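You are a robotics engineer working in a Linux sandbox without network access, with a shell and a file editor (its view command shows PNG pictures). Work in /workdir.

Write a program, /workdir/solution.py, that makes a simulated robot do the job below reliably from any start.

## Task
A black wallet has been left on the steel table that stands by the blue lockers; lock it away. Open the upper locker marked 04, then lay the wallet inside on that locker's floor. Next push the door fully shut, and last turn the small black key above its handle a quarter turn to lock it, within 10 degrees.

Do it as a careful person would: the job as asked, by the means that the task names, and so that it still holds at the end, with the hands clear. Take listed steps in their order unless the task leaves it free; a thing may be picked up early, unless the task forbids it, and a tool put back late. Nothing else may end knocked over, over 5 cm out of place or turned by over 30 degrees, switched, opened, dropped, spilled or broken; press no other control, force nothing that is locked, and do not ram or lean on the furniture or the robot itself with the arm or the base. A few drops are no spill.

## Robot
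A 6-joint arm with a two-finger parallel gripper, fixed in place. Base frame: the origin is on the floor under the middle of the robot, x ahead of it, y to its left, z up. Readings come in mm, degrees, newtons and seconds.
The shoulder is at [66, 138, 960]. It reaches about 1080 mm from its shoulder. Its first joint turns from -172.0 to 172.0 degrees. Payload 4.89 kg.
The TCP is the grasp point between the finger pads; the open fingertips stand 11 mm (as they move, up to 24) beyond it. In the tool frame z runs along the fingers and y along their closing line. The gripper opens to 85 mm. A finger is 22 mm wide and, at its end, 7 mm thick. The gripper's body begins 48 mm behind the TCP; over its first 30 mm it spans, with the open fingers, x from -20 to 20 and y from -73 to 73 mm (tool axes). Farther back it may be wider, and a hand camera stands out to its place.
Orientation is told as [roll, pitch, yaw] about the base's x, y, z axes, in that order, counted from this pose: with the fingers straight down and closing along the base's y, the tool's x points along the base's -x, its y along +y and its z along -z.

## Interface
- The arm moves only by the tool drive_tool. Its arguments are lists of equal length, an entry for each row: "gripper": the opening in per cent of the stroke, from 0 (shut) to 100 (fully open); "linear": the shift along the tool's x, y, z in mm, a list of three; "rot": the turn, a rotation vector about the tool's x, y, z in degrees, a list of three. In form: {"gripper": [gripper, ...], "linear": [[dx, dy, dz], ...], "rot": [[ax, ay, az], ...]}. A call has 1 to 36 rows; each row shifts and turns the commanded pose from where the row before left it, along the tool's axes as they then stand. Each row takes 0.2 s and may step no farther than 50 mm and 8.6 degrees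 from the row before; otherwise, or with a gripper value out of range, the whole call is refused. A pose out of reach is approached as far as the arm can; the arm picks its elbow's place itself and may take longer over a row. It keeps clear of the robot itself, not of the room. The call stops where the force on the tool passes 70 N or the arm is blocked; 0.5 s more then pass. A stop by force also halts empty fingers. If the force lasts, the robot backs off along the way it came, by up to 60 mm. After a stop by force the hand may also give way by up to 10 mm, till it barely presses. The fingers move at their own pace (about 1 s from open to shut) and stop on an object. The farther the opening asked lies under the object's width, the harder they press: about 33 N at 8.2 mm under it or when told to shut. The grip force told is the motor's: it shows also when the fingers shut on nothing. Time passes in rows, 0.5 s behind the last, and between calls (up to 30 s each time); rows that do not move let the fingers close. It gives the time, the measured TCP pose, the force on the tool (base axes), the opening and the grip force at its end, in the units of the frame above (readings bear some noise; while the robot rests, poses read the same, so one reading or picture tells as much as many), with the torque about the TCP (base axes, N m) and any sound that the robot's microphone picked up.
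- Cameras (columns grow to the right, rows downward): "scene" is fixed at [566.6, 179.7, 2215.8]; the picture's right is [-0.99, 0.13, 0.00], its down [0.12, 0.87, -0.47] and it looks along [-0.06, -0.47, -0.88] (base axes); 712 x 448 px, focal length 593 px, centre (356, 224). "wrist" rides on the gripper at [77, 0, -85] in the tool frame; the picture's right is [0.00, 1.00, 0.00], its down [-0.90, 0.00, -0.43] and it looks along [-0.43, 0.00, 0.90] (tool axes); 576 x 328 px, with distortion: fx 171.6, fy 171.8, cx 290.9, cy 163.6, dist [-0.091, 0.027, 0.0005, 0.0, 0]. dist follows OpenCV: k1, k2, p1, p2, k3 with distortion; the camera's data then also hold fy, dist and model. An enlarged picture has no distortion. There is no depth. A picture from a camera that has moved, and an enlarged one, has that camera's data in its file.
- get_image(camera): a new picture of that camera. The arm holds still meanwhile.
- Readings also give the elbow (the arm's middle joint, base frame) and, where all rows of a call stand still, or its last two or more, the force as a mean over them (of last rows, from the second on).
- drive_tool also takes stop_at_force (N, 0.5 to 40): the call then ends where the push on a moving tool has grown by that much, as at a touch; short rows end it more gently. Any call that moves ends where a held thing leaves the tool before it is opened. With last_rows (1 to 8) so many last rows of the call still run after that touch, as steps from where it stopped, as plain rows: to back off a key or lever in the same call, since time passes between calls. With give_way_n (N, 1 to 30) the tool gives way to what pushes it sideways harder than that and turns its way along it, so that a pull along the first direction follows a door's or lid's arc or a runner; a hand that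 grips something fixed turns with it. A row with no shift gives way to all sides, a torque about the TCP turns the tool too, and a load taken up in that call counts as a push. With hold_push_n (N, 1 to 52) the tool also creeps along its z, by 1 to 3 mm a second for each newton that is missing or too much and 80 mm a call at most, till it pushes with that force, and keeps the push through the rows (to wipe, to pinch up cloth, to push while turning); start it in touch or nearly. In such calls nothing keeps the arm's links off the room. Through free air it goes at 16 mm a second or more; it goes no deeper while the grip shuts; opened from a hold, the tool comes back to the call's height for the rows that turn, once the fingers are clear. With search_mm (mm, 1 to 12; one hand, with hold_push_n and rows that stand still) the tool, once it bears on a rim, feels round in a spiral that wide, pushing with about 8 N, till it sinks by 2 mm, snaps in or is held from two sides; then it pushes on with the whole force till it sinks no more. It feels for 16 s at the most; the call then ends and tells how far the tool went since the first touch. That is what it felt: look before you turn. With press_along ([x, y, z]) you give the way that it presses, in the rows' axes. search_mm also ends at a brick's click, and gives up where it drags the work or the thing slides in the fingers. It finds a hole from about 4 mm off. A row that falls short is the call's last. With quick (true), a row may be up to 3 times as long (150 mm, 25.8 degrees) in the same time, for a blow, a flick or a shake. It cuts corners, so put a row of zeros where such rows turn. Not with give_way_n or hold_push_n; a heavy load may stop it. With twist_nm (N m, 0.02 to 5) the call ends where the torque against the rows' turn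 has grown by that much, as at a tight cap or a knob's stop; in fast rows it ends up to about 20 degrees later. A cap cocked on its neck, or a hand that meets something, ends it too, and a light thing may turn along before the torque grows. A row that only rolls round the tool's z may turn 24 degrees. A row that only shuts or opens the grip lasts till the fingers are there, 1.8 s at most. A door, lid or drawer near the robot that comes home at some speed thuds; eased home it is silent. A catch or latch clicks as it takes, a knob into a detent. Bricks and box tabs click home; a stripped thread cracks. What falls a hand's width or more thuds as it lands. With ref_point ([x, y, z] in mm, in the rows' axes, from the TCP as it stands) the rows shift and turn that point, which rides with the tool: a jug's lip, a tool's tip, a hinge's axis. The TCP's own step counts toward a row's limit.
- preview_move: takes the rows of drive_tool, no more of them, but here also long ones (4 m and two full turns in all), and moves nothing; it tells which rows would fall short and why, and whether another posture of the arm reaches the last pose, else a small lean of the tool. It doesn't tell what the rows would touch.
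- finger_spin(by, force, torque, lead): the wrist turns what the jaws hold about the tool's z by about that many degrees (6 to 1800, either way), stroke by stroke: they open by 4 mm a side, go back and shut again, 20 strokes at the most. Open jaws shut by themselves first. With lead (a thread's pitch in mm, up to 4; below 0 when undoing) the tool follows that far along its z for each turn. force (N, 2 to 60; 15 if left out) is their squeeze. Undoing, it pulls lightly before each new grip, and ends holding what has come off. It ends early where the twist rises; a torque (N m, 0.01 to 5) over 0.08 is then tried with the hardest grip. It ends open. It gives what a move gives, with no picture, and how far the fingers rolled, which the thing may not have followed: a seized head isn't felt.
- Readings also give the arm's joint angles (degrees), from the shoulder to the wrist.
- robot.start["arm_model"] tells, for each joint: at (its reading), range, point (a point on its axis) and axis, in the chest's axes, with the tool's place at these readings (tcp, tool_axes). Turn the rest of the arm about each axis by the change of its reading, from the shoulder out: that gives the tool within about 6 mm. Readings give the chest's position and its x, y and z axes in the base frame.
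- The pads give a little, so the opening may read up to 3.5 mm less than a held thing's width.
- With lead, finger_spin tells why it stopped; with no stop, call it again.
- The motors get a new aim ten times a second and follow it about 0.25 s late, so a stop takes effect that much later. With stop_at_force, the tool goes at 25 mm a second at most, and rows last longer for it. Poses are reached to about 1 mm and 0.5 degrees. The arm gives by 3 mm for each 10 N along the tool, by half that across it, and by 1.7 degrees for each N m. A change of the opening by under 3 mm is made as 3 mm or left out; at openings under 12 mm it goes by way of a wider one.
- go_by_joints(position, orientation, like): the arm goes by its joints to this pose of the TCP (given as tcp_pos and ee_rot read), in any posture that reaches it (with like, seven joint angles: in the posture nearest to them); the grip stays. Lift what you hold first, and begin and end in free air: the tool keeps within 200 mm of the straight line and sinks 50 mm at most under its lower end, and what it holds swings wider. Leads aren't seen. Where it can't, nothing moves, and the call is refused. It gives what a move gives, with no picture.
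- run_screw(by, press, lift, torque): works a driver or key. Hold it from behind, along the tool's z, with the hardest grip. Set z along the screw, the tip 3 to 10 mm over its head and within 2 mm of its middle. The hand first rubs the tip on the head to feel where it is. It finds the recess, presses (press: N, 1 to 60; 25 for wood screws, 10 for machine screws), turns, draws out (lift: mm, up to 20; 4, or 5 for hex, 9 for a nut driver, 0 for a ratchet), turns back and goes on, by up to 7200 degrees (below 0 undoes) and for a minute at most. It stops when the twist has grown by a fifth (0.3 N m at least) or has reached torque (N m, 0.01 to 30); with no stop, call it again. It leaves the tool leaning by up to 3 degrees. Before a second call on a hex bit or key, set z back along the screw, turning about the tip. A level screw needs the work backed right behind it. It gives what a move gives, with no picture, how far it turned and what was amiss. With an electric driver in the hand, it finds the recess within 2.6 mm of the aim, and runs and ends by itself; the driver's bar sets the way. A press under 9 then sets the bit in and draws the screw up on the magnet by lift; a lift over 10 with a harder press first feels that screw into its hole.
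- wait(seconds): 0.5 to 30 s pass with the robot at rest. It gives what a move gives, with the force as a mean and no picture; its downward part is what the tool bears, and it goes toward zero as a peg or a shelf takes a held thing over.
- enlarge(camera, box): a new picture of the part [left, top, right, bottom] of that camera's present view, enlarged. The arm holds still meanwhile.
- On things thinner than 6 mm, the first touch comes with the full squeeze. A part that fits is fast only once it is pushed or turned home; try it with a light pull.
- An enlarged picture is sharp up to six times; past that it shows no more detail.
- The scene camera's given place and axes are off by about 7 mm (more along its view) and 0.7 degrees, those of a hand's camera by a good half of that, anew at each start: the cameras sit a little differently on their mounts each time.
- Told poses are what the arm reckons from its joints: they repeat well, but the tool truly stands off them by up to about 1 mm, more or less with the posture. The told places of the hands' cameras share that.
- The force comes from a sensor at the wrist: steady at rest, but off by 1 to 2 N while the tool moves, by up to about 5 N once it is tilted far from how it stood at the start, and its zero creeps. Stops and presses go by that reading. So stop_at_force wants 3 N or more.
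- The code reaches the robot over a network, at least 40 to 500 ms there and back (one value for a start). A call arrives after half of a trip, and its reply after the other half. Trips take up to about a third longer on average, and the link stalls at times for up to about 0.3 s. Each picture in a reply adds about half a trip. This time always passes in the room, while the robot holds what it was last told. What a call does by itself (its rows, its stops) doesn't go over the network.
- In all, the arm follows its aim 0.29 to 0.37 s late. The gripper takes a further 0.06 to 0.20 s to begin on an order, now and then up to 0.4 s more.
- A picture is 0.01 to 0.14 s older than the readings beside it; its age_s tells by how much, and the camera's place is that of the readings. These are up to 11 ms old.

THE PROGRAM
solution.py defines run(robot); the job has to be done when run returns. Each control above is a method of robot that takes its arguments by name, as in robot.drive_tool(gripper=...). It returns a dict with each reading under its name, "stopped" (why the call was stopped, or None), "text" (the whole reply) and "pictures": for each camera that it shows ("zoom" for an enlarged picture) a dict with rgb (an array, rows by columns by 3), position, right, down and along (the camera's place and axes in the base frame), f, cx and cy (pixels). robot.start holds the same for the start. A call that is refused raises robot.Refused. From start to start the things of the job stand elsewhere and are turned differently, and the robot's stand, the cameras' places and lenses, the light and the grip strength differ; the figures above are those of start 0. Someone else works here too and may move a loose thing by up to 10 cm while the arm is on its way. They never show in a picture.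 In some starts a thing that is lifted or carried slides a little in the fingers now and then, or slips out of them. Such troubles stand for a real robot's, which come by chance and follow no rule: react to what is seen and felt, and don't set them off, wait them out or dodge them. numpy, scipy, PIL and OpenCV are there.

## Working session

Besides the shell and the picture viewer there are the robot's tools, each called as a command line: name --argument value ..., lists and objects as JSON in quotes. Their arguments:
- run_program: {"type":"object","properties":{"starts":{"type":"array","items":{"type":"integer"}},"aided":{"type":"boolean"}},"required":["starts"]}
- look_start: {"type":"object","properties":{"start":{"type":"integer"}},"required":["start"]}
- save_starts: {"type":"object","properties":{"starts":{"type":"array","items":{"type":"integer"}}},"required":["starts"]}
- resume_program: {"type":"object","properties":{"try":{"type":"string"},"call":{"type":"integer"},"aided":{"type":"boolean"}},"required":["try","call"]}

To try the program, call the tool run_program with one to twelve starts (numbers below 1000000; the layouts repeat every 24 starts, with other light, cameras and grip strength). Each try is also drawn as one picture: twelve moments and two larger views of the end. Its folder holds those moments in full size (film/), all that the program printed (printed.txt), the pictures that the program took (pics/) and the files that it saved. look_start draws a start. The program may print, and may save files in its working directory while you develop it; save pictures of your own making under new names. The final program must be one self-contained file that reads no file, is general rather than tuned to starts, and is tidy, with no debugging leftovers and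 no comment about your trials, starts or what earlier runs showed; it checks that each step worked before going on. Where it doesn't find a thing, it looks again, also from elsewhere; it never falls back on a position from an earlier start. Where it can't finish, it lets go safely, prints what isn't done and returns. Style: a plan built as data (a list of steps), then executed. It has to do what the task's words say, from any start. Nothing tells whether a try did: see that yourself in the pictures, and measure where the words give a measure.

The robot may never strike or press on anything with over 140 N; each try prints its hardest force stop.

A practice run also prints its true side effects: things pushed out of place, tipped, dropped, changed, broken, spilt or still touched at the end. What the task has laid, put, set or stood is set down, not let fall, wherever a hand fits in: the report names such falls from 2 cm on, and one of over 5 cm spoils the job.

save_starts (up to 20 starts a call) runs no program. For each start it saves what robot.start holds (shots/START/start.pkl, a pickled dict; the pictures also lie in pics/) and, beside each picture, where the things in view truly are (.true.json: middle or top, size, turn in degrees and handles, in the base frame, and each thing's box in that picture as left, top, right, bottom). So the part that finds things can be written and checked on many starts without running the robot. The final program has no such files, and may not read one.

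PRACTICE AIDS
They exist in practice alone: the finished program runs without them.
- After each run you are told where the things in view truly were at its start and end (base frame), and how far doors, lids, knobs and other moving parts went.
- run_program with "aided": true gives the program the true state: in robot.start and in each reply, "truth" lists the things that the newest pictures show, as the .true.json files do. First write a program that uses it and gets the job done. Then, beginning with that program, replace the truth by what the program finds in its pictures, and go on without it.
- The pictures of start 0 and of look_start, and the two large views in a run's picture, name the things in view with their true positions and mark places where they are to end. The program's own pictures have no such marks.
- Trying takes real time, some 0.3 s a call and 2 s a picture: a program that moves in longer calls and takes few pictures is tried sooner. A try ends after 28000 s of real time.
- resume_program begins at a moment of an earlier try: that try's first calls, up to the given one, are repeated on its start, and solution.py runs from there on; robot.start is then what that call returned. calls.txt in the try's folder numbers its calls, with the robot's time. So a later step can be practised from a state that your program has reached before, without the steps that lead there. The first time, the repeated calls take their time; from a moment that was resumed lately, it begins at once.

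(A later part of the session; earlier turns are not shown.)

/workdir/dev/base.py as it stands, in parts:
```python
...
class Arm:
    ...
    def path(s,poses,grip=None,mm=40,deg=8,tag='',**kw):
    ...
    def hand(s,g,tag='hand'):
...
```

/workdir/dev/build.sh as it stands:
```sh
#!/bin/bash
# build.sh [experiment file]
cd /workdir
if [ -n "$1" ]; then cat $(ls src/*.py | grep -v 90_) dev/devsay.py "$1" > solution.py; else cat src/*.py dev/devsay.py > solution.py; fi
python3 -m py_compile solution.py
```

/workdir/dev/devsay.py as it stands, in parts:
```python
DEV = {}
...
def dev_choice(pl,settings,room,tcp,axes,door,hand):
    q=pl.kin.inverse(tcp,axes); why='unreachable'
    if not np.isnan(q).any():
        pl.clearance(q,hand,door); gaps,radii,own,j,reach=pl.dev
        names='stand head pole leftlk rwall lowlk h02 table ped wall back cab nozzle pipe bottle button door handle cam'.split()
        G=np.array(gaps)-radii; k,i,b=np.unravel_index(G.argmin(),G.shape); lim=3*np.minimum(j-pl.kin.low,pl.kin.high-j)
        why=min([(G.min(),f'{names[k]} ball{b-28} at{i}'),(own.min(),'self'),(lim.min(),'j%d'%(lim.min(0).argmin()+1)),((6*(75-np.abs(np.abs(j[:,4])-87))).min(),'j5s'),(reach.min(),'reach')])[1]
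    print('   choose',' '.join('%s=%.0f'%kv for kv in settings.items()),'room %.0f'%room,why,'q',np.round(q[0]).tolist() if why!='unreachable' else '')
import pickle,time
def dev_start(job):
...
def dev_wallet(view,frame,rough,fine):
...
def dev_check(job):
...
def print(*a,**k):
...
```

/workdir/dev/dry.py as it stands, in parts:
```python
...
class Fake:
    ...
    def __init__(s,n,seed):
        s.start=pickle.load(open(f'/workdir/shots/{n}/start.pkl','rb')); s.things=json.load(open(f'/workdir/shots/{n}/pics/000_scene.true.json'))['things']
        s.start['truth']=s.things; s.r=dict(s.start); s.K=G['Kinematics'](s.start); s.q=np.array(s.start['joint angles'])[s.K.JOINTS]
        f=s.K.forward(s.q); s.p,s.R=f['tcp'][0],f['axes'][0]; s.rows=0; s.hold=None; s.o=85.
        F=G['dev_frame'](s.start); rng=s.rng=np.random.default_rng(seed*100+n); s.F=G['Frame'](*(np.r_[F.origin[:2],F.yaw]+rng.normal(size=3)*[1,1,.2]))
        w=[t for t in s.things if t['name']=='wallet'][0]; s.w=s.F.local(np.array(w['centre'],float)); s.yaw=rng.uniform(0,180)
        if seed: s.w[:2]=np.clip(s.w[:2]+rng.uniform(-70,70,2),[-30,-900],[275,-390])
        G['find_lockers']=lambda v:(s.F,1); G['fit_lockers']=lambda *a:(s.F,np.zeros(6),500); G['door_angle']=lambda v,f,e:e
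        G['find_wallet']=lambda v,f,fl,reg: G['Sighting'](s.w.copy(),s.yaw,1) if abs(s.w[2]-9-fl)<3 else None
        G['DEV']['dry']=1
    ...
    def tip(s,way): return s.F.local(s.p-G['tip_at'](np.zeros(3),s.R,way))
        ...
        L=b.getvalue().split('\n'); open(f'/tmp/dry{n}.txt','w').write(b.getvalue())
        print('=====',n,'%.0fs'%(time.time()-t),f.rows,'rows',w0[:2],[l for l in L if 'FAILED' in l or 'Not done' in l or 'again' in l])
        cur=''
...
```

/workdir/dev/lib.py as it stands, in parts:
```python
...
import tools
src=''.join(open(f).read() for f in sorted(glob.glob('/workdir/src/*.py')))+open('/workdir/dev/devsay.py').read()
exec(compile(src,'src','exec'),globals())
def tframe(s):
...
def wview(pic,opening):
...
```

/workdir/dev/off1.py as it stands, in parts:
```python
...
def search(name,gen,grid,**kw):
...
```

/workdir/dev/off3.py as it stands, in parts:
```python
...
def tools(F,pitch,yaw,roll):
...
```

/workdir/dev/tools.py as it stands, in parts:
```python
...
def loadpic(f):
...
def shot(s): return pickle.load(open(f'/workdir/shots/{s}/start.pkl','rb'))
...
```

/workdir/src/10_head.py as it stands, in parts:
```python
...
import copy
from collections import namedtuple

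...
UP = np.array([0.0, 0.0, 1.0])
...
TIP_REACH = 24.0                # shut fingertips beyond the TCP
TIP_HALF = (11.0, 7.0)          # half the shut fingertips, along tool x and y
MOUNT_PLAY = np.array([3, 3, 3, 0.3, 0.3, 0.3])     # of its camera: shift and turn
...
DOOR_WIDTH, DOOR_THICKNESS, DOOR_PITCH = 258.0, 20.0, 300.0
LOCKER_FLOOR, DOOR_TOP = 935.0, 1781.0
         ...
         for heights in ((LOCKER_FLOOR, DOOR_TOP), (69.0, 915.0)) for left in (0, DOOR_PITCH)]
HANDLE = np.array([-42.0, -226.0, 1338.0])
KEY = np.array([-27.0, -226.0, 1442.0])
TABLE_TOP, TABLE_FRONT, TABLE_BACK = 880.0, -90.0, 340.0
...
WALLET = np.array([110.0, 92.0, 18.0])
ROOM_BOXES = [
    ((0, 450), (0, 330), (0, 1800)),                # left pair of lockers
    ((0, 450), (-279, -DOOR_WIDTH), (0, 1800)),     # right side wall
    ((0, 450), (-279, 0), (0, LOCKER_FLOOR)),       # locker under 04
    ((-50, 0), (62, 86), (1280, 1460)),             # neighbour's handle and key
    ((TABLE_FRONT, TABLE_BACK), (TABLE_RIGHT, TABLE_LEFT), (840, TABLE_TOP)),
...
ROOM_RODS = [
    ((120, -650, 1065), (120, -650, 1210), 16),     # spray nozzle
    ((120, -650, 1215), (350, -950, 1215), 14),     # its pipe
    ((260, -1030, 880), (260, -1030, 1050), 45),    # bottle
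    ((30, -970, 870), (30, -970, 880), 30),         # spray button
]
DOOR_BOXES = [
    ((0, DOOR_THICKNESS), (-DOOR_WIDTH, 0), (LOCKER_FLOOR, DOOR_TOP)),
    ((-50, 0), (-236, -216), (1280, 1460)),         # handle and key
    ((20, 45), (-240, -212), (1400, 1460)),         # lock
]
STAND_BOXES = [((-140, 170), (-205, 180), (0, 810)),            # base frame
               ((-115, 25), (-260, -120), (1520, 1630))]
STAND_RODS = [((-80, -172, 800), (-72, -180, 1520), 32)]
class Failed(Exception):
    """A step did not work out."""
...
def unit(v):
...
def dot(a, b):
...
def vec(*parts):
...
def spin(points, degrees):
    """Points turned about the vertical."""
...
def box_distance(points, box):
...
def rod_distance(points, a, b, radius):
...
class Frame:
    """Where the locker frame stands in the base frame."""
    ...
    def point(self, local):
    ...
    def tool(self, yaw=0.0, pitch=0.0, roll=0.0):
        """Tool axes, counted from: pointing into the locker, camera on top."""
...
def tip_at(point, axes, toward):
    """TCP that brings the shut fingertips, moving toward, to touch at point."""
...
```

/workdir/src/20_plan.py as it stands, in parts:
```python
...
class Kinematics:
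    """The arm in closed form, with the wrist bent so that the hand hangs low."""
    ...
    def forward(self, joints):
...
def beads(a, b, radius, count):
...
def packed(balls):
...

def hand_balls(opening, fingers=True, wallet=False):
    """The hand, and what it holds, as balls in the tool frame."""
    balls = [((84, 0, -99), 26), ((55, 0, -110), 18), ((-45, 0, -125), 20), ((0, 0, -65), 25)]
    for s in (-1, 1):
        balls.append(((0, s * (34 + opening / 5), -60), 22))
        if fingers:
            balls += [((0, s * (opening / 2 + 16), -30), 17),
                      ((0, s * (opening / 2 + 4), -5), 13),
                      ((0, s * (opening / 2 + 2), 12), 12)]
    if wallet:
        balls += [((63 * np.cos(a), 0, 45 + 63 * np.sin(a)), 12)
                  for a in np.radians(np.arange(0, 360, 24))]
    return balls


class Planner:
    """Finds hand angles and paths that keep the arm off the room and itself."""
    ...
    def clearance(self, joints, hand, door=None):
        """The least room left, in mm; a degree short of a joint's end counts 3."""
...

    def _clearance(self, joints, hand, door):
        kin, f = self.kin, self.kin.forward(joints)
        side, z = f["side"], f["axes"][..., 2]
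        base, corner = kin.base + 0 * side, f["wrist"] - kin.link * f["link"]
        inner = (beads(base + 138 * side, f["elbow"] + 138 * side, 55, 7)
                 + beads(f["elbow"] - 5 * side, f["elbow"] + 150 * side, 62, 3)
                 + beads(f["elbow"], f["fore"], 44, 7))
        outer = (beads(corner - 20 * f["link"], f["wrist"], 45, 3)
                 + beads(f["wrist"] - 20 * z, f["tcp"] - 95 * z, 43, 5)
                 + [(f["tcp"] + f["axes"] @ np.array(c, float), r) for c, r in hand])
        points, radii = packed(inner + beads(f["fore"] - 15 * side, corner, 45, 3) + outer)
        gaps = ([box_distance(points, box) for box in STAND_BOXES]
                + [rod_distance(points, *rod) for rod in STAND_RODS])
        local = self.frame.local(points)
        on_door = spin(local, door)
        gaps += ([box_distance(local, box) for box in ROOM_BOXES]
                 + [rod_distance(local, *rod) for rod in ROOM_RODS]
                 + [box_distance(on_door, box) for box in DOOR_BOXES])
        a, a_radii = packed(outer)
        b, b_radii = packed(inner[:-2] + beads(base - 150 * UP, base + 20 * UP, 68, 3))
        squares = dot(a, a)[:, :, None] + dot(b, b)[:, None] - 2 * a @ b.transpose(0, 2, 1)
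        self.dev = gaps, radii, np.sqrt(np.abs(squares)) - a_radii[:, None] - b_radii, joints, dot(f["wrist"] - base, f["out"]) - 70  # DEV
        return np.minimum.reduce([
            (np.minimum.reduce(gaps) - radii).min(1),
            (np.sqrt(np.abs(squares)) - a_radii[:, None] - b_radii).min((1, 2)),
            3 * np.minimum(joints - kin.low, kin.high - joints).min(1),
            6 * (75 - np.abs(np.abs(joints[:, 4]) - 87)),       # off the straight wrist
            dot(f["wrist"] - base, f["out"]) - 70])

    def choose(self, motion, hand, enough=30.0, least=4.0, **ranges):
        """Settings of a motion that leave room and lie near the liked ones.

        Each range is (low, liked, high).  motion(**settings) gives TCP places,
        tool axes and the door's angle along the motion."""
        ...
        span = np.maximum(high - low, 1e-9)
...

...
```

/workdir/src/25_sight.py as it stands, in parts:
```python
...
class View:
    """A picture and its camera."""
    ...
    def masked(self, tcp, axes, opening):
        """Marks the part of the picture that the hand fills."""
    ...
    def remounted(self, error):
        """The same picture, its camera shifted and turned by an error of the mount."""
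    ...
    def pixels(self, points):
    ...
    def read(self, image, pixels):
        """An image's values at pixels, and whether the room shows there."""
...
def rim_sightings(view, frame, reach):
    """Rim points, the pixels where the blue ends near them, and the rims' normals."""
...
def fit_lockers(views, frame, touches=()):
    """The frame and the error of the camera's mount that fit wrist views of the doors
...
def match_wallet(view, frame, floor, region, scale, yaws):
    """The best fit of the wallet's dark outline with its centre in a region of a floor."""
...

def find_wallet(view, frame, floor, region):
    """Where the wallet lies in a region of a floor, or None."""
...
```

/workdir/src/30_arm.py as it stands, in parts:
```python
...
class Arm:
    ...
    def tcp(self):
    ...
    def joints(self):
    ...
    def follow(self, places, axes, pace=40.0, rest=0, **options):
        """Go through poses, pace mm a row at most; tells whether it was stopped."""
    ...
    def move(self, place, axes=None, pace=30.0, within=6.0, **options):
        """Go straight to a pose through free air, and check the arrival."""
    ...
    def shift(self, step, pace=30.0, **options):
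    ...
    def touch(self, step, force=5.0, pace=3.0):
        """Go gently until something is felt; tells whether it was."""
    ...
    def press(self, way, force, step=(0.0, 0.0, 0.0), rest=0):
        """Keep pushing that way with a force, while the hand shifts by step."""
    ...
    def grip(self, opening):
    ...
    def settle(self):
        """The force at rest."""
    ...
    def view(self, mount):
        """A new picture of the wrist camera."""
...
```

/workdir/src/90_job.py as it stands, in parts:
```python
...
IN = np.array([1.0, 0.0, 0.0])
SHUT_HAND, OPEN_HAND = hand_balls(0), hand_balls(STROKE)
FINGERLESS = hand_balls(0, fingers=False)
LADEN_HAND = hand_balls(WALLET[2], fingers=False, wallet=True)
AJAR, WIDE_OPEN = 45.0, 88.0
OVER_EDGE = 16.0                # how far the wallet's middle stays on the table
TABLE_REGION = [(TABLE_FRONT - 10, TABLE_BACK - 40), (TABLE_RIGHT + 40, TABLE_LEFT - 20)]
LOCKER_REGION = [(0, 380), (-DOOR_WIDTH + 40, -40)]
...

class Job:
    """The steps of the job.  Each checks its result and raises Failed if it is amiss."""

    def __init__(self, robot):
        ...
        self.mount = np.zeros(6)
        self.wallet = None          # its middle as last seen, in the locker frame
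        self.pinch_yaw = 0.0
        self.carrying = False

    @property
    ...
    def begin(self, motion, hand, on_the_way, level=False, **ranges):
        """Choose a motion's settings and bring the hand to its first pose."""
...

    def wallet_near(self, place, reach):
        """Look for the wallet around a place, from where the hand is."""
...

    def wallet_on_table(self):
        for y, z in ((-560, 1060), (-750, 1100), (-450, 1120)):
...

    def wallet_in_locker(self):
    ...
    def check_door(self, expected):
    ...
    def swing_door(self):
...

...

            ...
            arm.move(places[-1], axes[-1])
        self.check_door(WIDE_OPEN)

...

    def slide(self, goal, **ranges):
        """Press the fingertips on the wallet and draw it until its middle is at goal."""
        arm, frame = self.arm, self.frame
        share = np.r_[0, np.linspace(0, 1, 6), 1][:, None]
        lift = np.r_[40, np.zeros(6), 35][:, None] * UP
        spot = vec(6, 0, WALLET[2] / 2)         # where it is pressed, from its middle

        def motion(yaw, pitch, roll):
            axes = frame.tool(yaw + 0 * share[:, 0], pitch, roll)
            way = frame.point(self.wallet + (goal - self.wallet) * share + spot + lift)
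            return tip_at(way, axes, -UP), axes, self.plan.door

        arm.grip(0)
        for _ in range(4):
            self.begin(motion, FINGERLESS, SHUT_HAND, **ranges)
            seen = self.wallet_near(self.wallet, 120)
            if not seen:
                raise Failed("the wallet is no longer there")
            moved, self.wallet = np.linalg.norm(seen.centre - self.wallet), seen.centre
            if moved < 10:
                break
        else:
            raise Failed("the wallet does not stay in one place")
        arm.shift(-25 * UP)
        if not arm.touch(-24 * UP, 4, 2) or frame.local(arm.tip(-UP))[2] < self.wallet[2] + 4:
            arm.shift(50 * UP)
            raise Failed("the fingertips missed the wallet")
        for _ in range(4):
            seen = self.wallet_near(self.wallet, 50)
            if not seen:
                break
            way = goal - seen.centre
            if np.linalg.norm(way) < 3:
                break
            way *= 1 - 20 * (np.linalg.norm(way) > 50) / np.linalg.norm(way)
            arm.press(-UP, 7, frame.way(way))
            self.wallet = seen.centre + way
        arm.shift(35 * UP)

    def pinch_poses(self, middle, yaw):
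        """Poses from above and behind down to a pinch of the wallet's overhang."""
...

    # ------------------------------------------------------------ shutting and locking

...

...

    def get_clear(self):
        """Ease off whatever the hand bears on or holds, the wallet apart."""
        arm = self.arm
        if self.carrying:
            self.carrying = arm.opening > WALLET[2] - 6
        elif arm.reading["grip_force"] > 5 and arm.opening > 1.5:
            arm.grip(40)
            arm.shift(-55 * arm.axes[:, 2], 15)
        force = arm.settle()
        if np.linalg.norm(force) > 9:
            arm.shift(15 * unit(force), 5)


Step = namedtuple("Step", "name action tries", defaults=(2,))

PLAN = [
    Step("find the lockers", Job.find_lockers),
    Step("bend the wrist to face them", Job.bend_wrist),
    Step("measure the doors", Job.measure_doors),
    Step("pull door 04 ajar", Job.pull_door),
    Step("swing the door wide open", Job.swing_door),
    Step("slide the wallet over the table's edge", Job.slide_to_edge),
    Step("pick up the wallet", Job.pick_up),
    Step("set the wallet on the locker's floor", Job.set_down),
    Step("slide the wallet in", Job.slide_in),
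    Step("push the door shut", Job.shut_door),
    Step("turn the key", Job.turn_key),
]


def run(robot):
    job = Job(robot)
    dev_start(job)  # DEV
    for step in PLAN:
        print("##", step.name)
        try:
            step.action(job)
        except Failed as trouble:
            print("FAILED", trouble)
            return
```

```bash
cd /workdir && cat > /tmp/t6.py <<'E'
import sys,re,collections; sys.path.insert(0,'/workdir/dev')
from lib import *
from builtins import print
K=Kinematics(tools.shot(3)); P=Planner(K); P.frame=Frame(5000,5000,0); H=hand_balls(0)
o=pickle.load(open('runs/012_start3/prev.pkl','rb')); G=collections.defaultdict(list); why=collections.Counter(); allc=[]
for J,t in o:
    m=re.search(r'\(row (\d+): ([^;]*);',t)
    if not m: continue
    why[m[2]]+=1; i=int(m[1])-1
    if 'body' not in m[2] and 'itself' not in m[2]: continue
    c=P.clearance(J[i:i+1],H); g,r,own,j,reach=P.dev; st=np.array(g[:3])[:,0]-r
    a,b=np.unravel_index(own[0].argmin(),own[0].shape); k,bb=np.unravel_index(st.argmin(),st.shape)
    key=('own',a,b) if own.min()<st.min() else ('stand',k,bb)
    G[key].append(round(min(own.min(),st.min()))); allc.append((round(c[0]),J[i].round().tolist(),key))
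print(why)
for k,v in sorted(G.items()): print(k[0],int(k[1]),int(k[2]),len(v),sorted(v)[::-1][:8],min(v))
for x in sorted(allc,key=lambda x:-x[0])[:12]: print(x[0],x[1],x[2][0],int(x[2][1]),int(x[2][2]))
E
python3 /tmp/t6.py
```

```text
Counter({"the arm would meet the robot's body": 299})
own 0 1 12 [30, 27, 27, 26, 26, 24, 23, 22] 17
own 2 0 1 [23] 23
own 2 1 13 [15, 15, 15, 14, 14, 13, 11, 11] 9
own 2 2 4 [17, 16, 10, 9] 9
own 3 0 112 [34, 34, 32, 32, 31, 31, 31, 31] 17
own 3 1 39 [31, 30, 29, 26, 26, 25, 25, 25] 11
own 4 1 2 [19, 17] 17
own 5 1 5 [18, 17, 15, 14, 13] 13
own 7 0 3 [32, 27, 27] 27
own 7 17 3 [24, 22, 9] 9
own 10 0 9 [29, 26, 22, 21, 18, 18, 16, 16] 13
own 10 1 2 [28, 16] 16
own 10 17 5 [20, 19, 12, 12, 11] 11
own 12 0 1 [35] 35
own 12 16 1 [22] 22
own 12 17 8 [24, 22, 22, 17, 14, 13, 8, 6] 6
own 13 16 1 [21] 21
own 15 16 1 [30] 30
own 16 0 2 [33, 32] 32
own 16 16 3 [20, 13, 9] 9
own 16 17 6 [29, 15, 12, 12, 8, 8] 8
stand 0 17 3 [13, 4, -3] -3
stand 0 18 2 [11, 7] 7
stand 0 28 1 [29] 29
stand 0 32 3 [12, 11, -3] -3
stand 0 34 1 [-5] -5
stand 0 35 2 [23, 13] 13
stand 0 36 1 [11] 11
stand 0 37 1 [-7] -7
stand 0 39 4 [26, 3, -10, -20] -20
stand 1 15 1 [0] 0
stand 1 17 7 [13, 11, 3, -6, -7, -23, -33] -33
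stand 1 36 2 [4, 4] 4
stand 2 7 27 [11, 8, 8, 6, 5, 5, 5, 4] -21
stand 2 11 1 [18] 18
stand 2 14 2 [-1, -4] -4
stand 2 15 5 [1, 0, 0, 0, -2] -2
stand 2 17 2 [-1, -11] -11
stand 2 35 1 [-9] -9
35 [-55.0, 27.0, 142.0, -42.0, -81.0, -82.0] own 12 0
33 [57.0, -1.0, 138.0, -51.0, -84.0, 72.0] own 16 0
32 [2.0, -3.0, 142.0, -46.0, -72.0, -73.0] own 7 0
32 [17.0, -46.0, 152.0, 41.0, -66.0, 5.0] own 3 0
32 [-78.0, 15.0, 142.0, -44.0, -75.0, 72.0] own 16 0
31 [-21.0, 2.0, 148.0, 14.0, -115.0, 76.0] own 3 0
31 [-4.0, 3.0, 153.0, 44.0, -130.0, -68.0] own 3 0
31 [-38.0, 2.0, 152.0, 38.0, -133.0, 4.0] own 3 0
31 [56.0, -1.0, 148.0, 15.0, -71.0, 8.0] own 3 0
31 [8.0, -8.0, 148.0, 12.0, -120.0, 42.0] own 3 1
31 [18.0, -0.0, 151.0, 32.0, -48.0, -2.0] own 3 0
30 [30.0, -1.0, 150.0, 26.0, -128.0, -22.0] own 3 0
```

```bash
cd /workdir && cat > /tmp/t7.py <<'E'
import sys; sys.path.insert(0,'/workdir/dev')
from lib import *
from builtins import print
import re
# joint calibration of rim positions: frames fixed to the truth, mounts free
runs=sorted(glob.glob('runs/011_*'))+['runs/012_start3']; D=[]
for r in runs:
    s=int(r.split('start')[1]); T=tframe(s); vs=[]
    for i in (1,2,3):
        d=pickle.load(open(f'{r}/view{i:02d}.pkl','rb')); vs.append(View(d['pic']).masked(d['tcp'],d['axes'],d['opening']))
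    F,m,n=fit_lockers(vs,T,[T.point([0,-110,1160.])])
    D.append((T,vs,[rim_sightings(v.remounted(m),F,3) for v in vs],m))
Y=[-258,0,42,300]; Z=[935,915,1781]
def adj(p,e):
    p=p.copy()
    for i,y in enumerate(Y): p[np.abs(p[:,1]-y)<.1,1]+=e[i]
    for i,z in enumerate(Z): p[np.abs(p[:,2]-z)<.1,2]+=e[4+i]
    return p
def res(x,depth=None):
    out=[]
    for k,(T,vs,S,m) in enumerate(D):
        mm=x[8+6*k:14+6*k]
        for v,(p,px,n) in zip(vs,S):
            q=adj(p,x); q[:,0]+=x[7]; out.append(dot(v.remounted(mm).pixels(T.point(q))-px,n))
        out.append(mm/MOUNT_PLAY*1.5)
    out.append(x[:8]/[20,20,20,20,20,20,20,3]); return np.concatenate(out)
x0=np.r_[np.zeros(8),np.concatenate([d[3] for d in D])]
r=optimize.least_squares(res,x0,loss='cauchy',f_scale=.4); print(r.x[:8].round(2)); print(r.x[8:].reshape(-1,6).round(2)); print(np.median(np.abs(r.fun)),np.median(np.abs(res(x0))))
for y in Y: print(y,sum((np.abs(p[:,1]-y)<.1).sum() for d in D for p,_,_ in d[2]),end='; ')
for z in Z: print(z,sum((np.abs(p[:,2]-z)<.1).sum() for d in D for p,_,_ in d[2]),end='; ')
ims=[]
T,vs,S,m=D[1]
for v,(p,px,n) in zip(vs,S):
    im=cv2.resize((255*(v.rgb[...,::-1]/255)**.7).astype(np.uint8),None,fx=1,fy=1)
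    for a in px: cv2.circle(im,tuple(np.int32(a+.5).tolist()),1,(0,255,255),-1)
    ims.append(im)
cv2.imwrite('/tmp/m2.png',np.hstack(ims))
E
python3 /tmp/t7.py
```

```text
[ -3.84   4.17   7.76  16.6   -6.1  -11.56  25.7   13.28]
[[-3.36 -5.13  0.01  0.12  0.35 -0.  ]
 [ 5.82  0.66  2.45 -0.02  0.16 -0.04]
 [ 0.26  1.11 -2.82  0.31 -0.14  0.16]
 [-1.11 -6.65  3.65  0.25 -0.06 -0.37]
 [ 2.51 -5.95 -0.41 -0.07  0.05 -0.11]
 [-3.08 -6.7   0.98 -0.03  0.54 -0.03]
 [ 0.35 -7.01  1.66 -0.12 -0.08  0.2 ]]
0.166424406119968 0.9149459798174122
-258 835; 0 1050; 42 821; 300 217; 935 381; 915 360; 1781 2; 
```

View /tmp/m2.png

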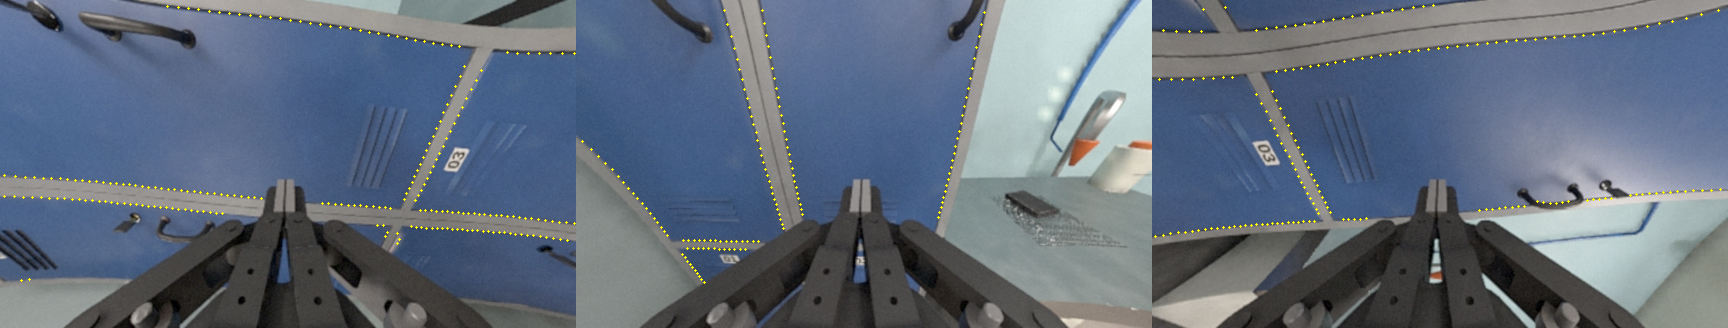

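```bash
cd /workdir && python3 - <<'E'
s=open('/tmp/t7.py').read()
s=s.replace("    F,m,n=fit","    vs.append(wview(tools.loadpic(r+'/pics/000_wrist.png'),85))\n    F,m,n=fit")
s=s[:s.index('x0=np.r_')].replace("out.append(x[:8]/[20,20,20,20,20,20,20,3])","out.append(x[:7]/20); out.append([(x[7]-depth)*1 if depth is not None else 0]*20)")+'''
x0=np.r_[np.zeros(8),np.concatenate([d[3] for d in D])]
for depth in (0,2,4,None):
    r=optimize.least_squares(res,x0,loss='soft_l1',f_scale=.4,args=(depth,)); M=r.x[8:].reshape(-1,6); print(depth,r.x[:8].round(2),'cost %.1f'%r.cost,M.mean(0).round(2),M.std(0).round(2))
'''
exec(s)
E
```

```text
0 [ 1.98  0.    1.89  0.54  2.69 -1.79  1.01  0.34] cost 271.9 [ 0.07  0.06 -1.28  0.06  0.13 -0.02] [2.79 2.95 1.71 0.14 0.24 0.17]
2 [ 1.19  0.62  2.76  2.91  1.45 -3.18  4.49  1.76] cost 270.5 [ 0.06 -0.36 -1.36  0.06  0.12 -0.02] [2.79 3.04 1.73 0.15 0.24 0.17]
4 [ 0.79  0.92  3.18  4.03  0.84 -3.85  6.15  2.43] cost 283.8 [ 0.06 -0.56 -1.43  0.06  0.12 -0.02] [2.79 3.06 1.74 0.16 0.24 0.17]
None [ 1.54  0.35  2.38  1.88  1.99 -2.57  2.98  1.14] cost 268.7 [ 0.07 -0.18 -1.32  0.06  0.12 -0.02] [2.79 3.   1.72 0.15 0.24 0.17]
```

```bash
cd /workdir && python3 - <<'E'
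p='/workdir/src/10_head.py'; s=open(p).read()
a=s.index('DOORS = '); b=s.index('HANDLE = ')
s=s[:a]+'''DOORS = [((left - 256, left), heights)              # y and z of the blue; 04 comes first
         for heights in ((937.5, 1779.0), (71.0, 913.0)) for left in (0.0, DOOR_PITCH)]
'''+s[b:]
open(p,'w').write(s)

p='/workdir/src/20_plan.py'; s=open(p).read()
a=s.index('    def _clearance'); b=s.index('    def choose')
s=s[:a]+'''    def _clearance(self, joints, hand, door):
        kin, f = self.kin, self.kin.forward(joints)
        side, z = f["side"], f["axes"][..., 2]
        base, corner = kin.base + 0 * side, f["wrist"] - kin.link * f["link"]
        upper = beads(base + 138 * side, f["elbow"] + 138 * side, 55, 7)
        inner = (upper + beads(f["elbow"] - 5 * side, f["elbow"] + 150 * side, 62, 3)
                 + beads(f["elbow"], f["fore"], 44, 7))
        outer = (beads(corner - 20 * f["link"], f["wrist"], 45, 3)
                 + beads(f["wrist"] - 20 * z, f["tcp"] - 95 * z, 43, 5)
                 + [(f["tcp"] + f["axes"] @ np.array(c, float), r) for c, r in hand])
        body = upper[:2] + beads(base - 150 * UP, base + 20 * UP, 64, 3)
        points, radii = packed(inner + beads(f["fore"] - 15 * side, corner, 45, 3) + outer)
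        local = self.frame.local(points)
        on_door = spin(local, door)
        room = ([box_distance(local, box) for box in ROOM_BOXES]
                + [rod_distance(local, *rod) for rod in ROOM_RODS]
                + [box_distance(on_door, box) for box in DOOR_BOXES])
        stand = ([box_distance(points, box) for box in STAND_BOXES]
                 + [rod_distance(points, *rod) for rod in STAND_RODS])
        limits = [
            (np.minimum.reduce(room) - radii).min(1),
            2 * ((np.minimum.reduce(stand) - radii).min(1) - 12),   # the robot's own keep-outs
            2 * (least_gap(outer, body) - 32),
            least_gap(outer, inner[:-2]) - 10,
            3 * np.minimum(joints - kin.low, kin.high - joints).min(1),
            6 * (75 - np.abs(np.abs(joints[:, 4]) - 87)),           # off the straight wrist
            dot(f["wrist"] - base, f["out"]) - 70]
        self.dev = room, radii, limits  # DEV
        return np.minimum.reduce(limits)

'''+s[b:]
s=s.replace('''def hand_balls(''','''def least_gap(balls, others):
    (a, a_radii), (b, b_radii) = packed(balls), packed(others)
    squares = dot(a, a)[:, :, None] + dot(b, b)[:, None] - 2 * a @ b.transpose(0, 2, 1)
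    return (np.sqrt(np.abs(squares)) - a_radii[:, None] - b_radii).min((1, 2))


def hand_balls(''')
open(p,'w').write(s)

p='/workdir/dev/devsay.py'; s=open(p).read()
a=s.index("        pl.clearance(q,hand,door)"); b=s.index("    print('   choose'")
s=s[:a]+'''        pl.clearance(q,hand,door); gaps,radii,lim=pl.dev
        names='leftlk rwall lowlk h02 table ped wall back cab nozzle pipe bottle button door handle cam'.split()
        G=np.array(gaps)-radii; k,i,b=np.unravel_index(G.argmin(),G.shape)
        why=[f'{names[k]} ball{b-28} at{i}','stand','body','self','joint','j5s','reach'][np.array(lim).min(1).argmin()]
'''+s[b:]
open(p,'w').write(s)

p='/workdir/src/25_sight.py'; s=open(p).read()
a=s.index('def find_wallet')
s=s[:a]+'''def find_wallet(view, frame, floor, region, yaws=range(0, 180, 3)):
    """Where the wallet lies in a region of a floor, or None."""
    rough = match_wallet(view, frame, floor, region, 2.5, yaws[::2])
    near = [(middle - 16, middle + 16) for middle in rough.centre[:2]]
    fine = match_wallet(view, frame, floor, near, 1.0, yaws)
    dev_wallet(view, frame, rough, fine)  # DEV
    return fine if fine.match > 0.52 else None


'''
open(p,'w').write(s)

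p='/workdir/src/90_job.py'; s=open(p).read()
s=s.replace('''OVER_EDGE = 16.0                # how far the wallet's middle stays on the table
''','')
s=s.replace('''class Job:
''','''def edge_margin(yaw):
    """How far the wallet's middle stays on the table, for a pinch at that slant."""
    return 21 - np.abs(yaw) / 4.5


class Job:
''')
s=s.replace('''        self.wallet = None          # its middle as last seen, in the locker frame
        self.pinch_yaw = 0.0
        self.carrying = False
''','''        self.wallet = None          # as last seen, in the locker frame
        self.wallet_is_in = "room"  # or "hand", or "locker"
        self.pinch_yaw = 0.0
''')
a=s.index('    def wallet_near'); b=s.index('    def wallet_on_table')
s=s[:a]+'''    def wallet_near(self, reach, turn=90):
        """Look for the wallet around its last place, from where the hand is."""
        centre, yaw, _ = self.wallet
        return find_wallet(self.arm.view(self.mount), self.frame, centre[2] - WALLET[2] / 2,
                           [(middle - reach, middle + reach) for middle in centre[:2]],
                           range(yaw - turn, yaw + turn, 3))

'''+s[b:]
s=s.replace("self.check_door(WIDE_OPEN)","self.check_door(WIDE_OPEN - 1)")
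a=s.index('    def slide(self'); b=s.index('    # ------------------------------------------------------------ shutting')
s=s[:a]+'''    def slide(self, goal, **ranges):
        """Press the fingertips on the wallet and draw it until its middle is at goal."""
        arm, frame = self.arm, self.frame
        share = np.r_[0, 0, np.linspace(0, 1, 6), 1][:, None]
        lift = np.r_[15, 18, np.zeros(6), 30][:, None] * UP
        back = np.r_[100, np.zeros(8)][:, None]
        spot = vec(6, 0, WALLET[2] / 2)         # where it is pressed, from its middle

        def motion(yaw, pitch, roll):
            axes = frame.tool(yaw + 0 * share[:, 0], pitch, roll)
            tips = self.wallet.centre * (1 - share) + goal * share + spot + lift
            return tip_at(frame.point(tips), axes, -UP) - back * axes[..., 2], axes, self.plan.door

        arm.grip(0)
        for _ in range(4):
            self.begin(motion, FINGERLESS, SHUT_HAND, **ranges)
            before, seen = self.wallet, self.wallet_near(130)
            if not seen:
                raise Failed("the wallet is no longer there")
            self.wallet = seen
            if np.linalg.norm(seen.centre - before.centre) < 12:
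                break
        else:
            raise Failed("the wallet does not stay in one place")
        arm.move(tip_at(frame.point(seen.centre + spot + 18 * UP), arm.axes, -UP))
        push = 7 + arm.settle()[2]
        felt = arm.touch(-25 * UP, 4, 2)
        seen = self.wallet_near(50, 30) if felt else None
        if not seen or np.linalg.norm(frame.local(arm.tip(-UP)) - seen.centre - spot) > 20:
            arm.shift(40 * UP)
            raise Failed("the fingertips missed the wallet")
        for _ in range(4):
            way = goal - seen.centre
            length = np.linalg.norm(way)
            if length < 3:
                break
            way *= 1 - 20 / length if length > 50 else 1
            arm.press(-UP, max(push, 1), frame.way(way))
            self.wallet = seen._replace(centre=seen.centre + way)
            seen = self.wallet_near(40, 45)
            if not seen:
                break
            self.wallet = seen
        arm.shift(30 * UP)

    def pinch_poses(self, middle, yaw):
        """Poses from above and behind down to a pinch of the wallet's overhang."""
        slant = np.radians(yaw)
        short = middle[..., 0] - TABLE_FRONT + 3 + TIP_HALF[0] * np.abs(np.sin(slant))
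        back = short / np.cos(slant) + TIP_REACH + np.array([45, 70, 60, 25, 0])
        lift = np.array([90, 40, 0, 0, 0])[:, None] * UP
        places = self.frame.point(middle - back[..., None] * spin(IN, yaw) + lift)
        return places, self.frame.tool(yaw, np.array([20, 10, 0, 0, 0]), 90), self.plan.door

    def slide_to_edge(self):
        def at_edge(y, yaw):
            return vec(TABLE_FRONT + edge_margin(yaw), y, TABLE_TOP + WALLET[2] / 2)

        if self.wallet_is_in != "room":
            return
        self.wallet = self.wallet_on_table()
        if not self.wallet:
            if not self.wallet_in_locker():
                raise Failed("the wallet is not in sight")
            self.wallet_is_in = "locker"
            return
        _, _, pinch = self.plan.choose(lambda y, yaw: self.pinch_poses(at_edge(y, yaw), yaw),
                                       PINCHING_HAND, y=(-750, -450, -420), yaw=(-30, 0, 0))
        self.pinch_yaw = pinch["yaw"]
        self.slide(at_edge(**pinch), yaw=(-60, 0, 40), pitch=(22, 42, 55), roll=(-90, 0, 90))

    def pick_up(self):
        arm, yaw = self.arm, self.pinch_yaw
        if self.wallet_is_in != "room":
            return
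        arm.asked = 50
        places, axes = self.begin(lambda yaw: self.pinch_poses(self.wallet.centre, yaw),
                                  PINCHING_HAND, hand_balls(50), yaw=(yaw, yaw, yaw))
        seen = self.wallet_near(130)
        if (not seen or abs(seen.centre[1] - self.wallet.centre[1]) > 20
                or abs(seen.centre[0] - TABLE_FRONT - edge_margin(yaw)) > 7):
            raise Failed("the wallet does not lie over the edge")
        self.wallet = seen
        places, axes, _ = self.pinch_poses(seen.centre, yaw)
        arm.follow(places[1:-1], axes[1:-1], 20)
        arm.move(places[-2], axes[-2])
        if arm.touch(places[-1] - arm.tcp, 6):
            arm.shift(-5 * arm.axes[:, 2])
        arm.grip(0)
        if abs(arm.opening - WALLET[2]) > 4.5:
            arm.grip(50)
            arm.move(places[2], axes[2])
            raise Failed("the wallet is not between the fingers")
        self.wallet_is_in = "hand"
        arm.shift(75 * UP, 15)
        self.check_hold()

    def check_hold(self):
        self.arm.settle()
        dev_check(self)  # DEV
        if self.arm.opening < WALLET[2] - 6:
            self.wallet_is_in = "room"
            raise Failed("the wallet slipped out")

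    def lower_and_let_go(self, floor):
        arm, resting = self.arm, floor + WALLET[2] / 2
        felt = arm.touch((resting - 6 - arm.tcp[2]) * UP, 3, 2)
        self.check_hold()
        if not felt or arm.tcp[2] > resting + 6:
            arm.shift(20 * UP)
            raise Failed("the wallet does not come to rest")
        arm.grip(45)
        self.wallet_is_in = "room"
        arm.shift(-60 * arm.axes[:, 2], 15)

    def set_down(self):
        arm, frame = self.arm, self.frame
        if self.wallet_is_in == "locker":
            return
        left = np.linspace(1, 0, 6)

        def motion(y, yaw, side, high, swing):
            axes = frame.tool(yaw + swing * left, 0, 90)
            tips = vec(-3 - 118 * left, y + side * left,
                       LOCKER_FLOOR + 32 + high * left * (2 - left))
            return tip_at(frame.point(tips), axes, frame.way(IN)), axes, self.plan.door

        places, axes = self.begin(motion, LADEN_HAND, LADEN_HAND, level=True, y=(-150, -135, -115),
                                  yaw=(-15, 0, 20), side=(-120, -10, 40), high=(0, 0, 350),
                                  swing=(-40, 0, 40))
        self.check_hold()
        if arm.follow(places[1:], axes[1:], 25):
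            raise Failed("the hand was stopped on its way into the locker")
        arm.move(places[-1], axes[-1])
        self.lower_and_let_go(LOCKER_FLOOR)
        self.wallet_is_in = "locker"

    def slide_in(self):
        for _ in range(3):
            self.wallet = self.wallet_in_locker()
            if not self.wallet:
                self.wallet_is_in = "room"
                raise Failed("the wallet is not in sight in the locker")
            (x, _, z), yaw, _ = self.wallet
            depth = np.abs(spin(IN, -yaw)) @ WALLET / 2
            if x - depth > DOOR_THICKNESS + 10:
                return
            self.slide(vec(DOOR_THICKNESS + 22 + depth, -122, z),
                       yaw=(-40, 0, 40), pitch=(20, 35, 55), roll=(-90, 0, 90))
        raise Failed("the wallet is still in the door's way")

'''+s[b:]
s=s.replace('''LADEN_HAND =''','''PINCHING_HAND = hand_balls(50, fingers=False)
LADEN_HAND =''')
a=s.index('    def get_clear')
s=s[:a]+'''    def get_clear(self):
        """Let go of the handle or key, and ease off whatever the hand bears on."""
        arm = self.arm
        force = arm.settle()
        if self.wallet_is_in == "hand":
            if arm.opening < WALLET[2] - 6:
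                self.wallet_is_in = "room"
        elif arm.asked == 0 and arm.opening > 1.5:
            arm.grip(40)
            arm.shift(-55 * arm.axes[:, 2], 15)
            force = arm.settle()
        if np.linalg.norm(force) > 12:
            arm.shift(15 * unit(force), 5)

    def give_up(self):
        """Put the wallet back on the table if it is still in the hand."""
        def motion(yaw):
            places, axes, door = self.pinch_poses(self.wallet.centre, yaw)
            return places[..., -1:, :] + 50 * UP, axes[..., -1:, :, :], door

        if self.wallet_is_in == "hand":
            self.begin(motion, LADEN_HAND, LADEN_HAND, level=True, yaw=(self.pinch_yaw,) * 3)
            self.lower_and_let_go(TABLE_TOP)


# After a failure the plan is taken up again that many steps back.
Step = namedtuple("Step", "name action back")

PLAN = [
    Step("find the lockers", Job.find_lockers, 0),
    Step("bend the wrist to face them", Job.bend_wrist, 0),
    Step("measure the doors", Job.measure_doors, 0),
    Step("pull door 04 ajar", Job.pull_door, 0),
    Step("swing the door wide open", Job.swing_door, 1),
    Step("slide the wallet over the table's edge", Job.slide_to_edge, 0),
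    Step("pick up the wallet", Job.pick_up, 1),
    Step("set the wallet on the locker's floor", Job.set_down, 2),
    Step("slide the wallet in", Job.slide_in, 3),
    Step("push the door shut", Job.shut_door, 0),
    Step("turn the key", Job.turn_key, 1),
]
TRIES = 4


def attempt(action, job):
    """Run an action; gives what went wrong, or None."""
    try:
        action(job)
    except (Failed, job.robot.Refused) as trouble:
        return str(trouble)
    return None


def run(robot):
    job, failures, index = Job(robot), Counter(), 0
    dev_start(job)  # DEV
    while index < len(PLAN):
        step = PLAN[index]
        print("##", step.name)  # DEV
        trouble = attempt(step.action, job)
        if trouble is None:
            index += 1
            continue
        print(f"Trouble with '{step.name}': {trouble}.")
        attempt(Job.get_clear, job)
        failures[step.name] += 1
        if failures[step.name] == TRIES:
            attempt(Job.give_up, job)
            print("Not done: " + "; ".join(left.name for left in PLAN[index:]) + ".")
            return
        index -= step.back
    print("Done: the wallet is locked in locker 04.")
'''
open(p,'w').write(s)
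p='/workdir/src/10_head.py'; s=open(p).read()
s=s.replace('import namedtuple','import Counter, namedtuple'); open(p,'w').write(s)
p='/workdir/dev/dry.py'; s=open(p).read()
s=s.replace("lambda v,f,fl,reg: G['Sighting'](s.w.copy(),s.yaw,1)","lambda v,f,fl,*a: G['Sighting'](s.w.copy(),int(s.yaw),1)").replace("'again' in l","'Trouble' in l"); open(p,'w').write(s)
E
dev/build.sh && (python3 dev/dry.py q 0 0 1 2 3 4 5 6 > /tmp/d1.txt 2>&1 & python3 dev/dry.py q 0 7 9 12 16 17 20 21 > /tmp/d2.txt 2>&1; wait); cat /tmp/d1.txt /tmp/d2.txt | cut -c1-230
```

```text
===== 0 11s 596 rows [  82. -746.] []
   slide the wallet over  route 3 17 room 8
===== 1 22s 651 rows [ 170. -657.] []
   bend the wrist to face route 2 14 room 5
   swing the door wide op route 6 45 room 9
===== 2 12s 589 rows [ 221. -578.] []
   slide the wallet over  route 3 18 room 11
===== 3 17s 585 rows [  46. -684.] []
   slide the wallet over  route 6 21 room 7
===== 4 12s 586 rows [ 121. -574.] []
   slide the wallet over  route 3 19 room 10
===== 5 11s 585 rows [   7. -602.] []
===== 6 70s 725 rows [ 179. -525.] ["Trouble with 'push the door shut': there is no free path for the arm."]
   bend the wrist to face route 2 14 room 6
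   slide the wallet in route 3 22 room -5
   push the door shut route 9 70 room 9
===== 7 12s 670 rows [ 159. -594.] []
===== 9 10s 593 rows [ 140. -640.] []
===== 12 12s 579 rows [  93. -627.] []
   slide the wallet over  route 6 23 room 2
===== 16 12s 577 rows [   7. -562.] []
   slide the wallet over  route 3 19 room 10
===== 17 12s 594 rows [ 148. -563.] []
===== 20 12s 589 rows [ 212. -597.] []
   slide the wallet over  route 3 20 room 9
===== 21 12s 584 rows [ 130. -663.] []
   slide the wallet over  route 3 19 room 9
```

```bash
cd /workdir && grep -E "^##|choose|route" /tmp/dry6.txt | sed -n '/slide the wallet in/,$p' | cut -c1-190; sed -i 's/dot(f\["wrist"\] - base, f\["out"\]) - 70\]/2 * (dot(f["wrist"] - base, f["out"]) - 45)]/' src/20_plan.py; dev/build.sh;  (for s in 1 2 3; do python3 dev/dry.py q $s 6; done > /tmp/d1.txt 2>&1 & for s in 1 2 3 4 5; do python3 dev/dry.py q $s 1; done > /tmp/d2.txt 2>&1; wait); cat /tmp/d1.txt /tmp/d2.txt | grep -v "bend the" | cut -c1-230
```

```text
## slide the wallet in
   choose x=-50 y=-140 z=1040 yaw=0 pitch=30 room 40 door ball5 at0 q [-24.0, -12.0, 122.0, -13.0, -70.0, -12.0]
   route 3 22 room -5
   choose yaw=-0 pitch=34 roll=-0 room 30 rwall ball-12 at8 q [-24.0, -14.0, 120.0, -20.0, -71.0, -14.0]
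   route 2 2 room 55
   choose x=-50 y=-140 z=1040 yaw=0 pitch=30 room 40 door ball5 at0 q [-24.0, -12.0, 122.0, -13.0, -70.0, -12.0]
   route 2 6 room 30
## push the door shut
   choose height=1029 pitch=24 end_pitch=2 first=54 last=-17 roll=-118 room 30 stand q [52.0, 14.0, 110.0, -47.0, -156.0, -38.0]
   choose height=1025 pitch=23 end_pitch=-1 first=52 last=-18 roll=-101 room 33 j5s q [52.0, 16.0, 110.0, -49.0, -157.0, -17.0]
   choose height=1027 pitch=27 end_pitch=-9 first=56 last=-24 roll=57 room 32 door ball-11 at4 q [51.0, 11.0, 111.0, -44.0, -152.0, 131.0]
   choose height=1013 pitch=23 end_pitch=12 first=51 last=-10 roll=-108 room 30 door ball-11 at4 q [52.0, 19.0, 110.0, -50.0, -157.0, -19.0]
   choose height=1025 pitch=24 end_pitch=8 first=52 last=-15 roll=52 room 31 door ball-11 at4 q [52.0, 16.0, 109.0, -50.0, -156.0, 137.0]
## push the door shut
   choose height=1025 pitch=24 end_pitch=6 first=51 last=-11 roll=-89 room 29 door ball5 at1 q [52.0, 17.0, 110.0, -51.0, -156.0, -1.0]
   route 9 70 room 9
## turn the key
   choose yaw=0 room 24 handle ball4 at4 q [-58.0, -27.0, 86.0, -31.0, -32.0, -0.0]
   route 8 26 room 14
===== 6 19s 706 rows [ 149. -569.] []
   slide the wallet in route 3 21 room 0
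   push the door shut route 8 68 room 9
===== 6 24s 685 rows [ 227. -581.] []
   slide the wallet in route 6 23 room -6
   push the door shut route 7 45 room 10
===== 6 13s 695 rows [ 242. -475.] []
   slide the wallet in route 6 23 room -12
===== 1 21s 669 rows [ 142. -595.] []
   slide the wallet over  route 2 35 room 10
   push the door shut route 6 37 room 9
===== 1 19s 659 rows [ 200. -651.] []
   slide the wallet over  route 2 35 room 10
===== 1 13s 657 rows [ 229. -621.] []
   slide the wallet over  route 2 36 room 10
===== 1 19s 670 rows [ 227. -644.] []
   swing the door wide op route 6 56 room 9
===== 1 12s 660 rows [ 223. -587.] []
```

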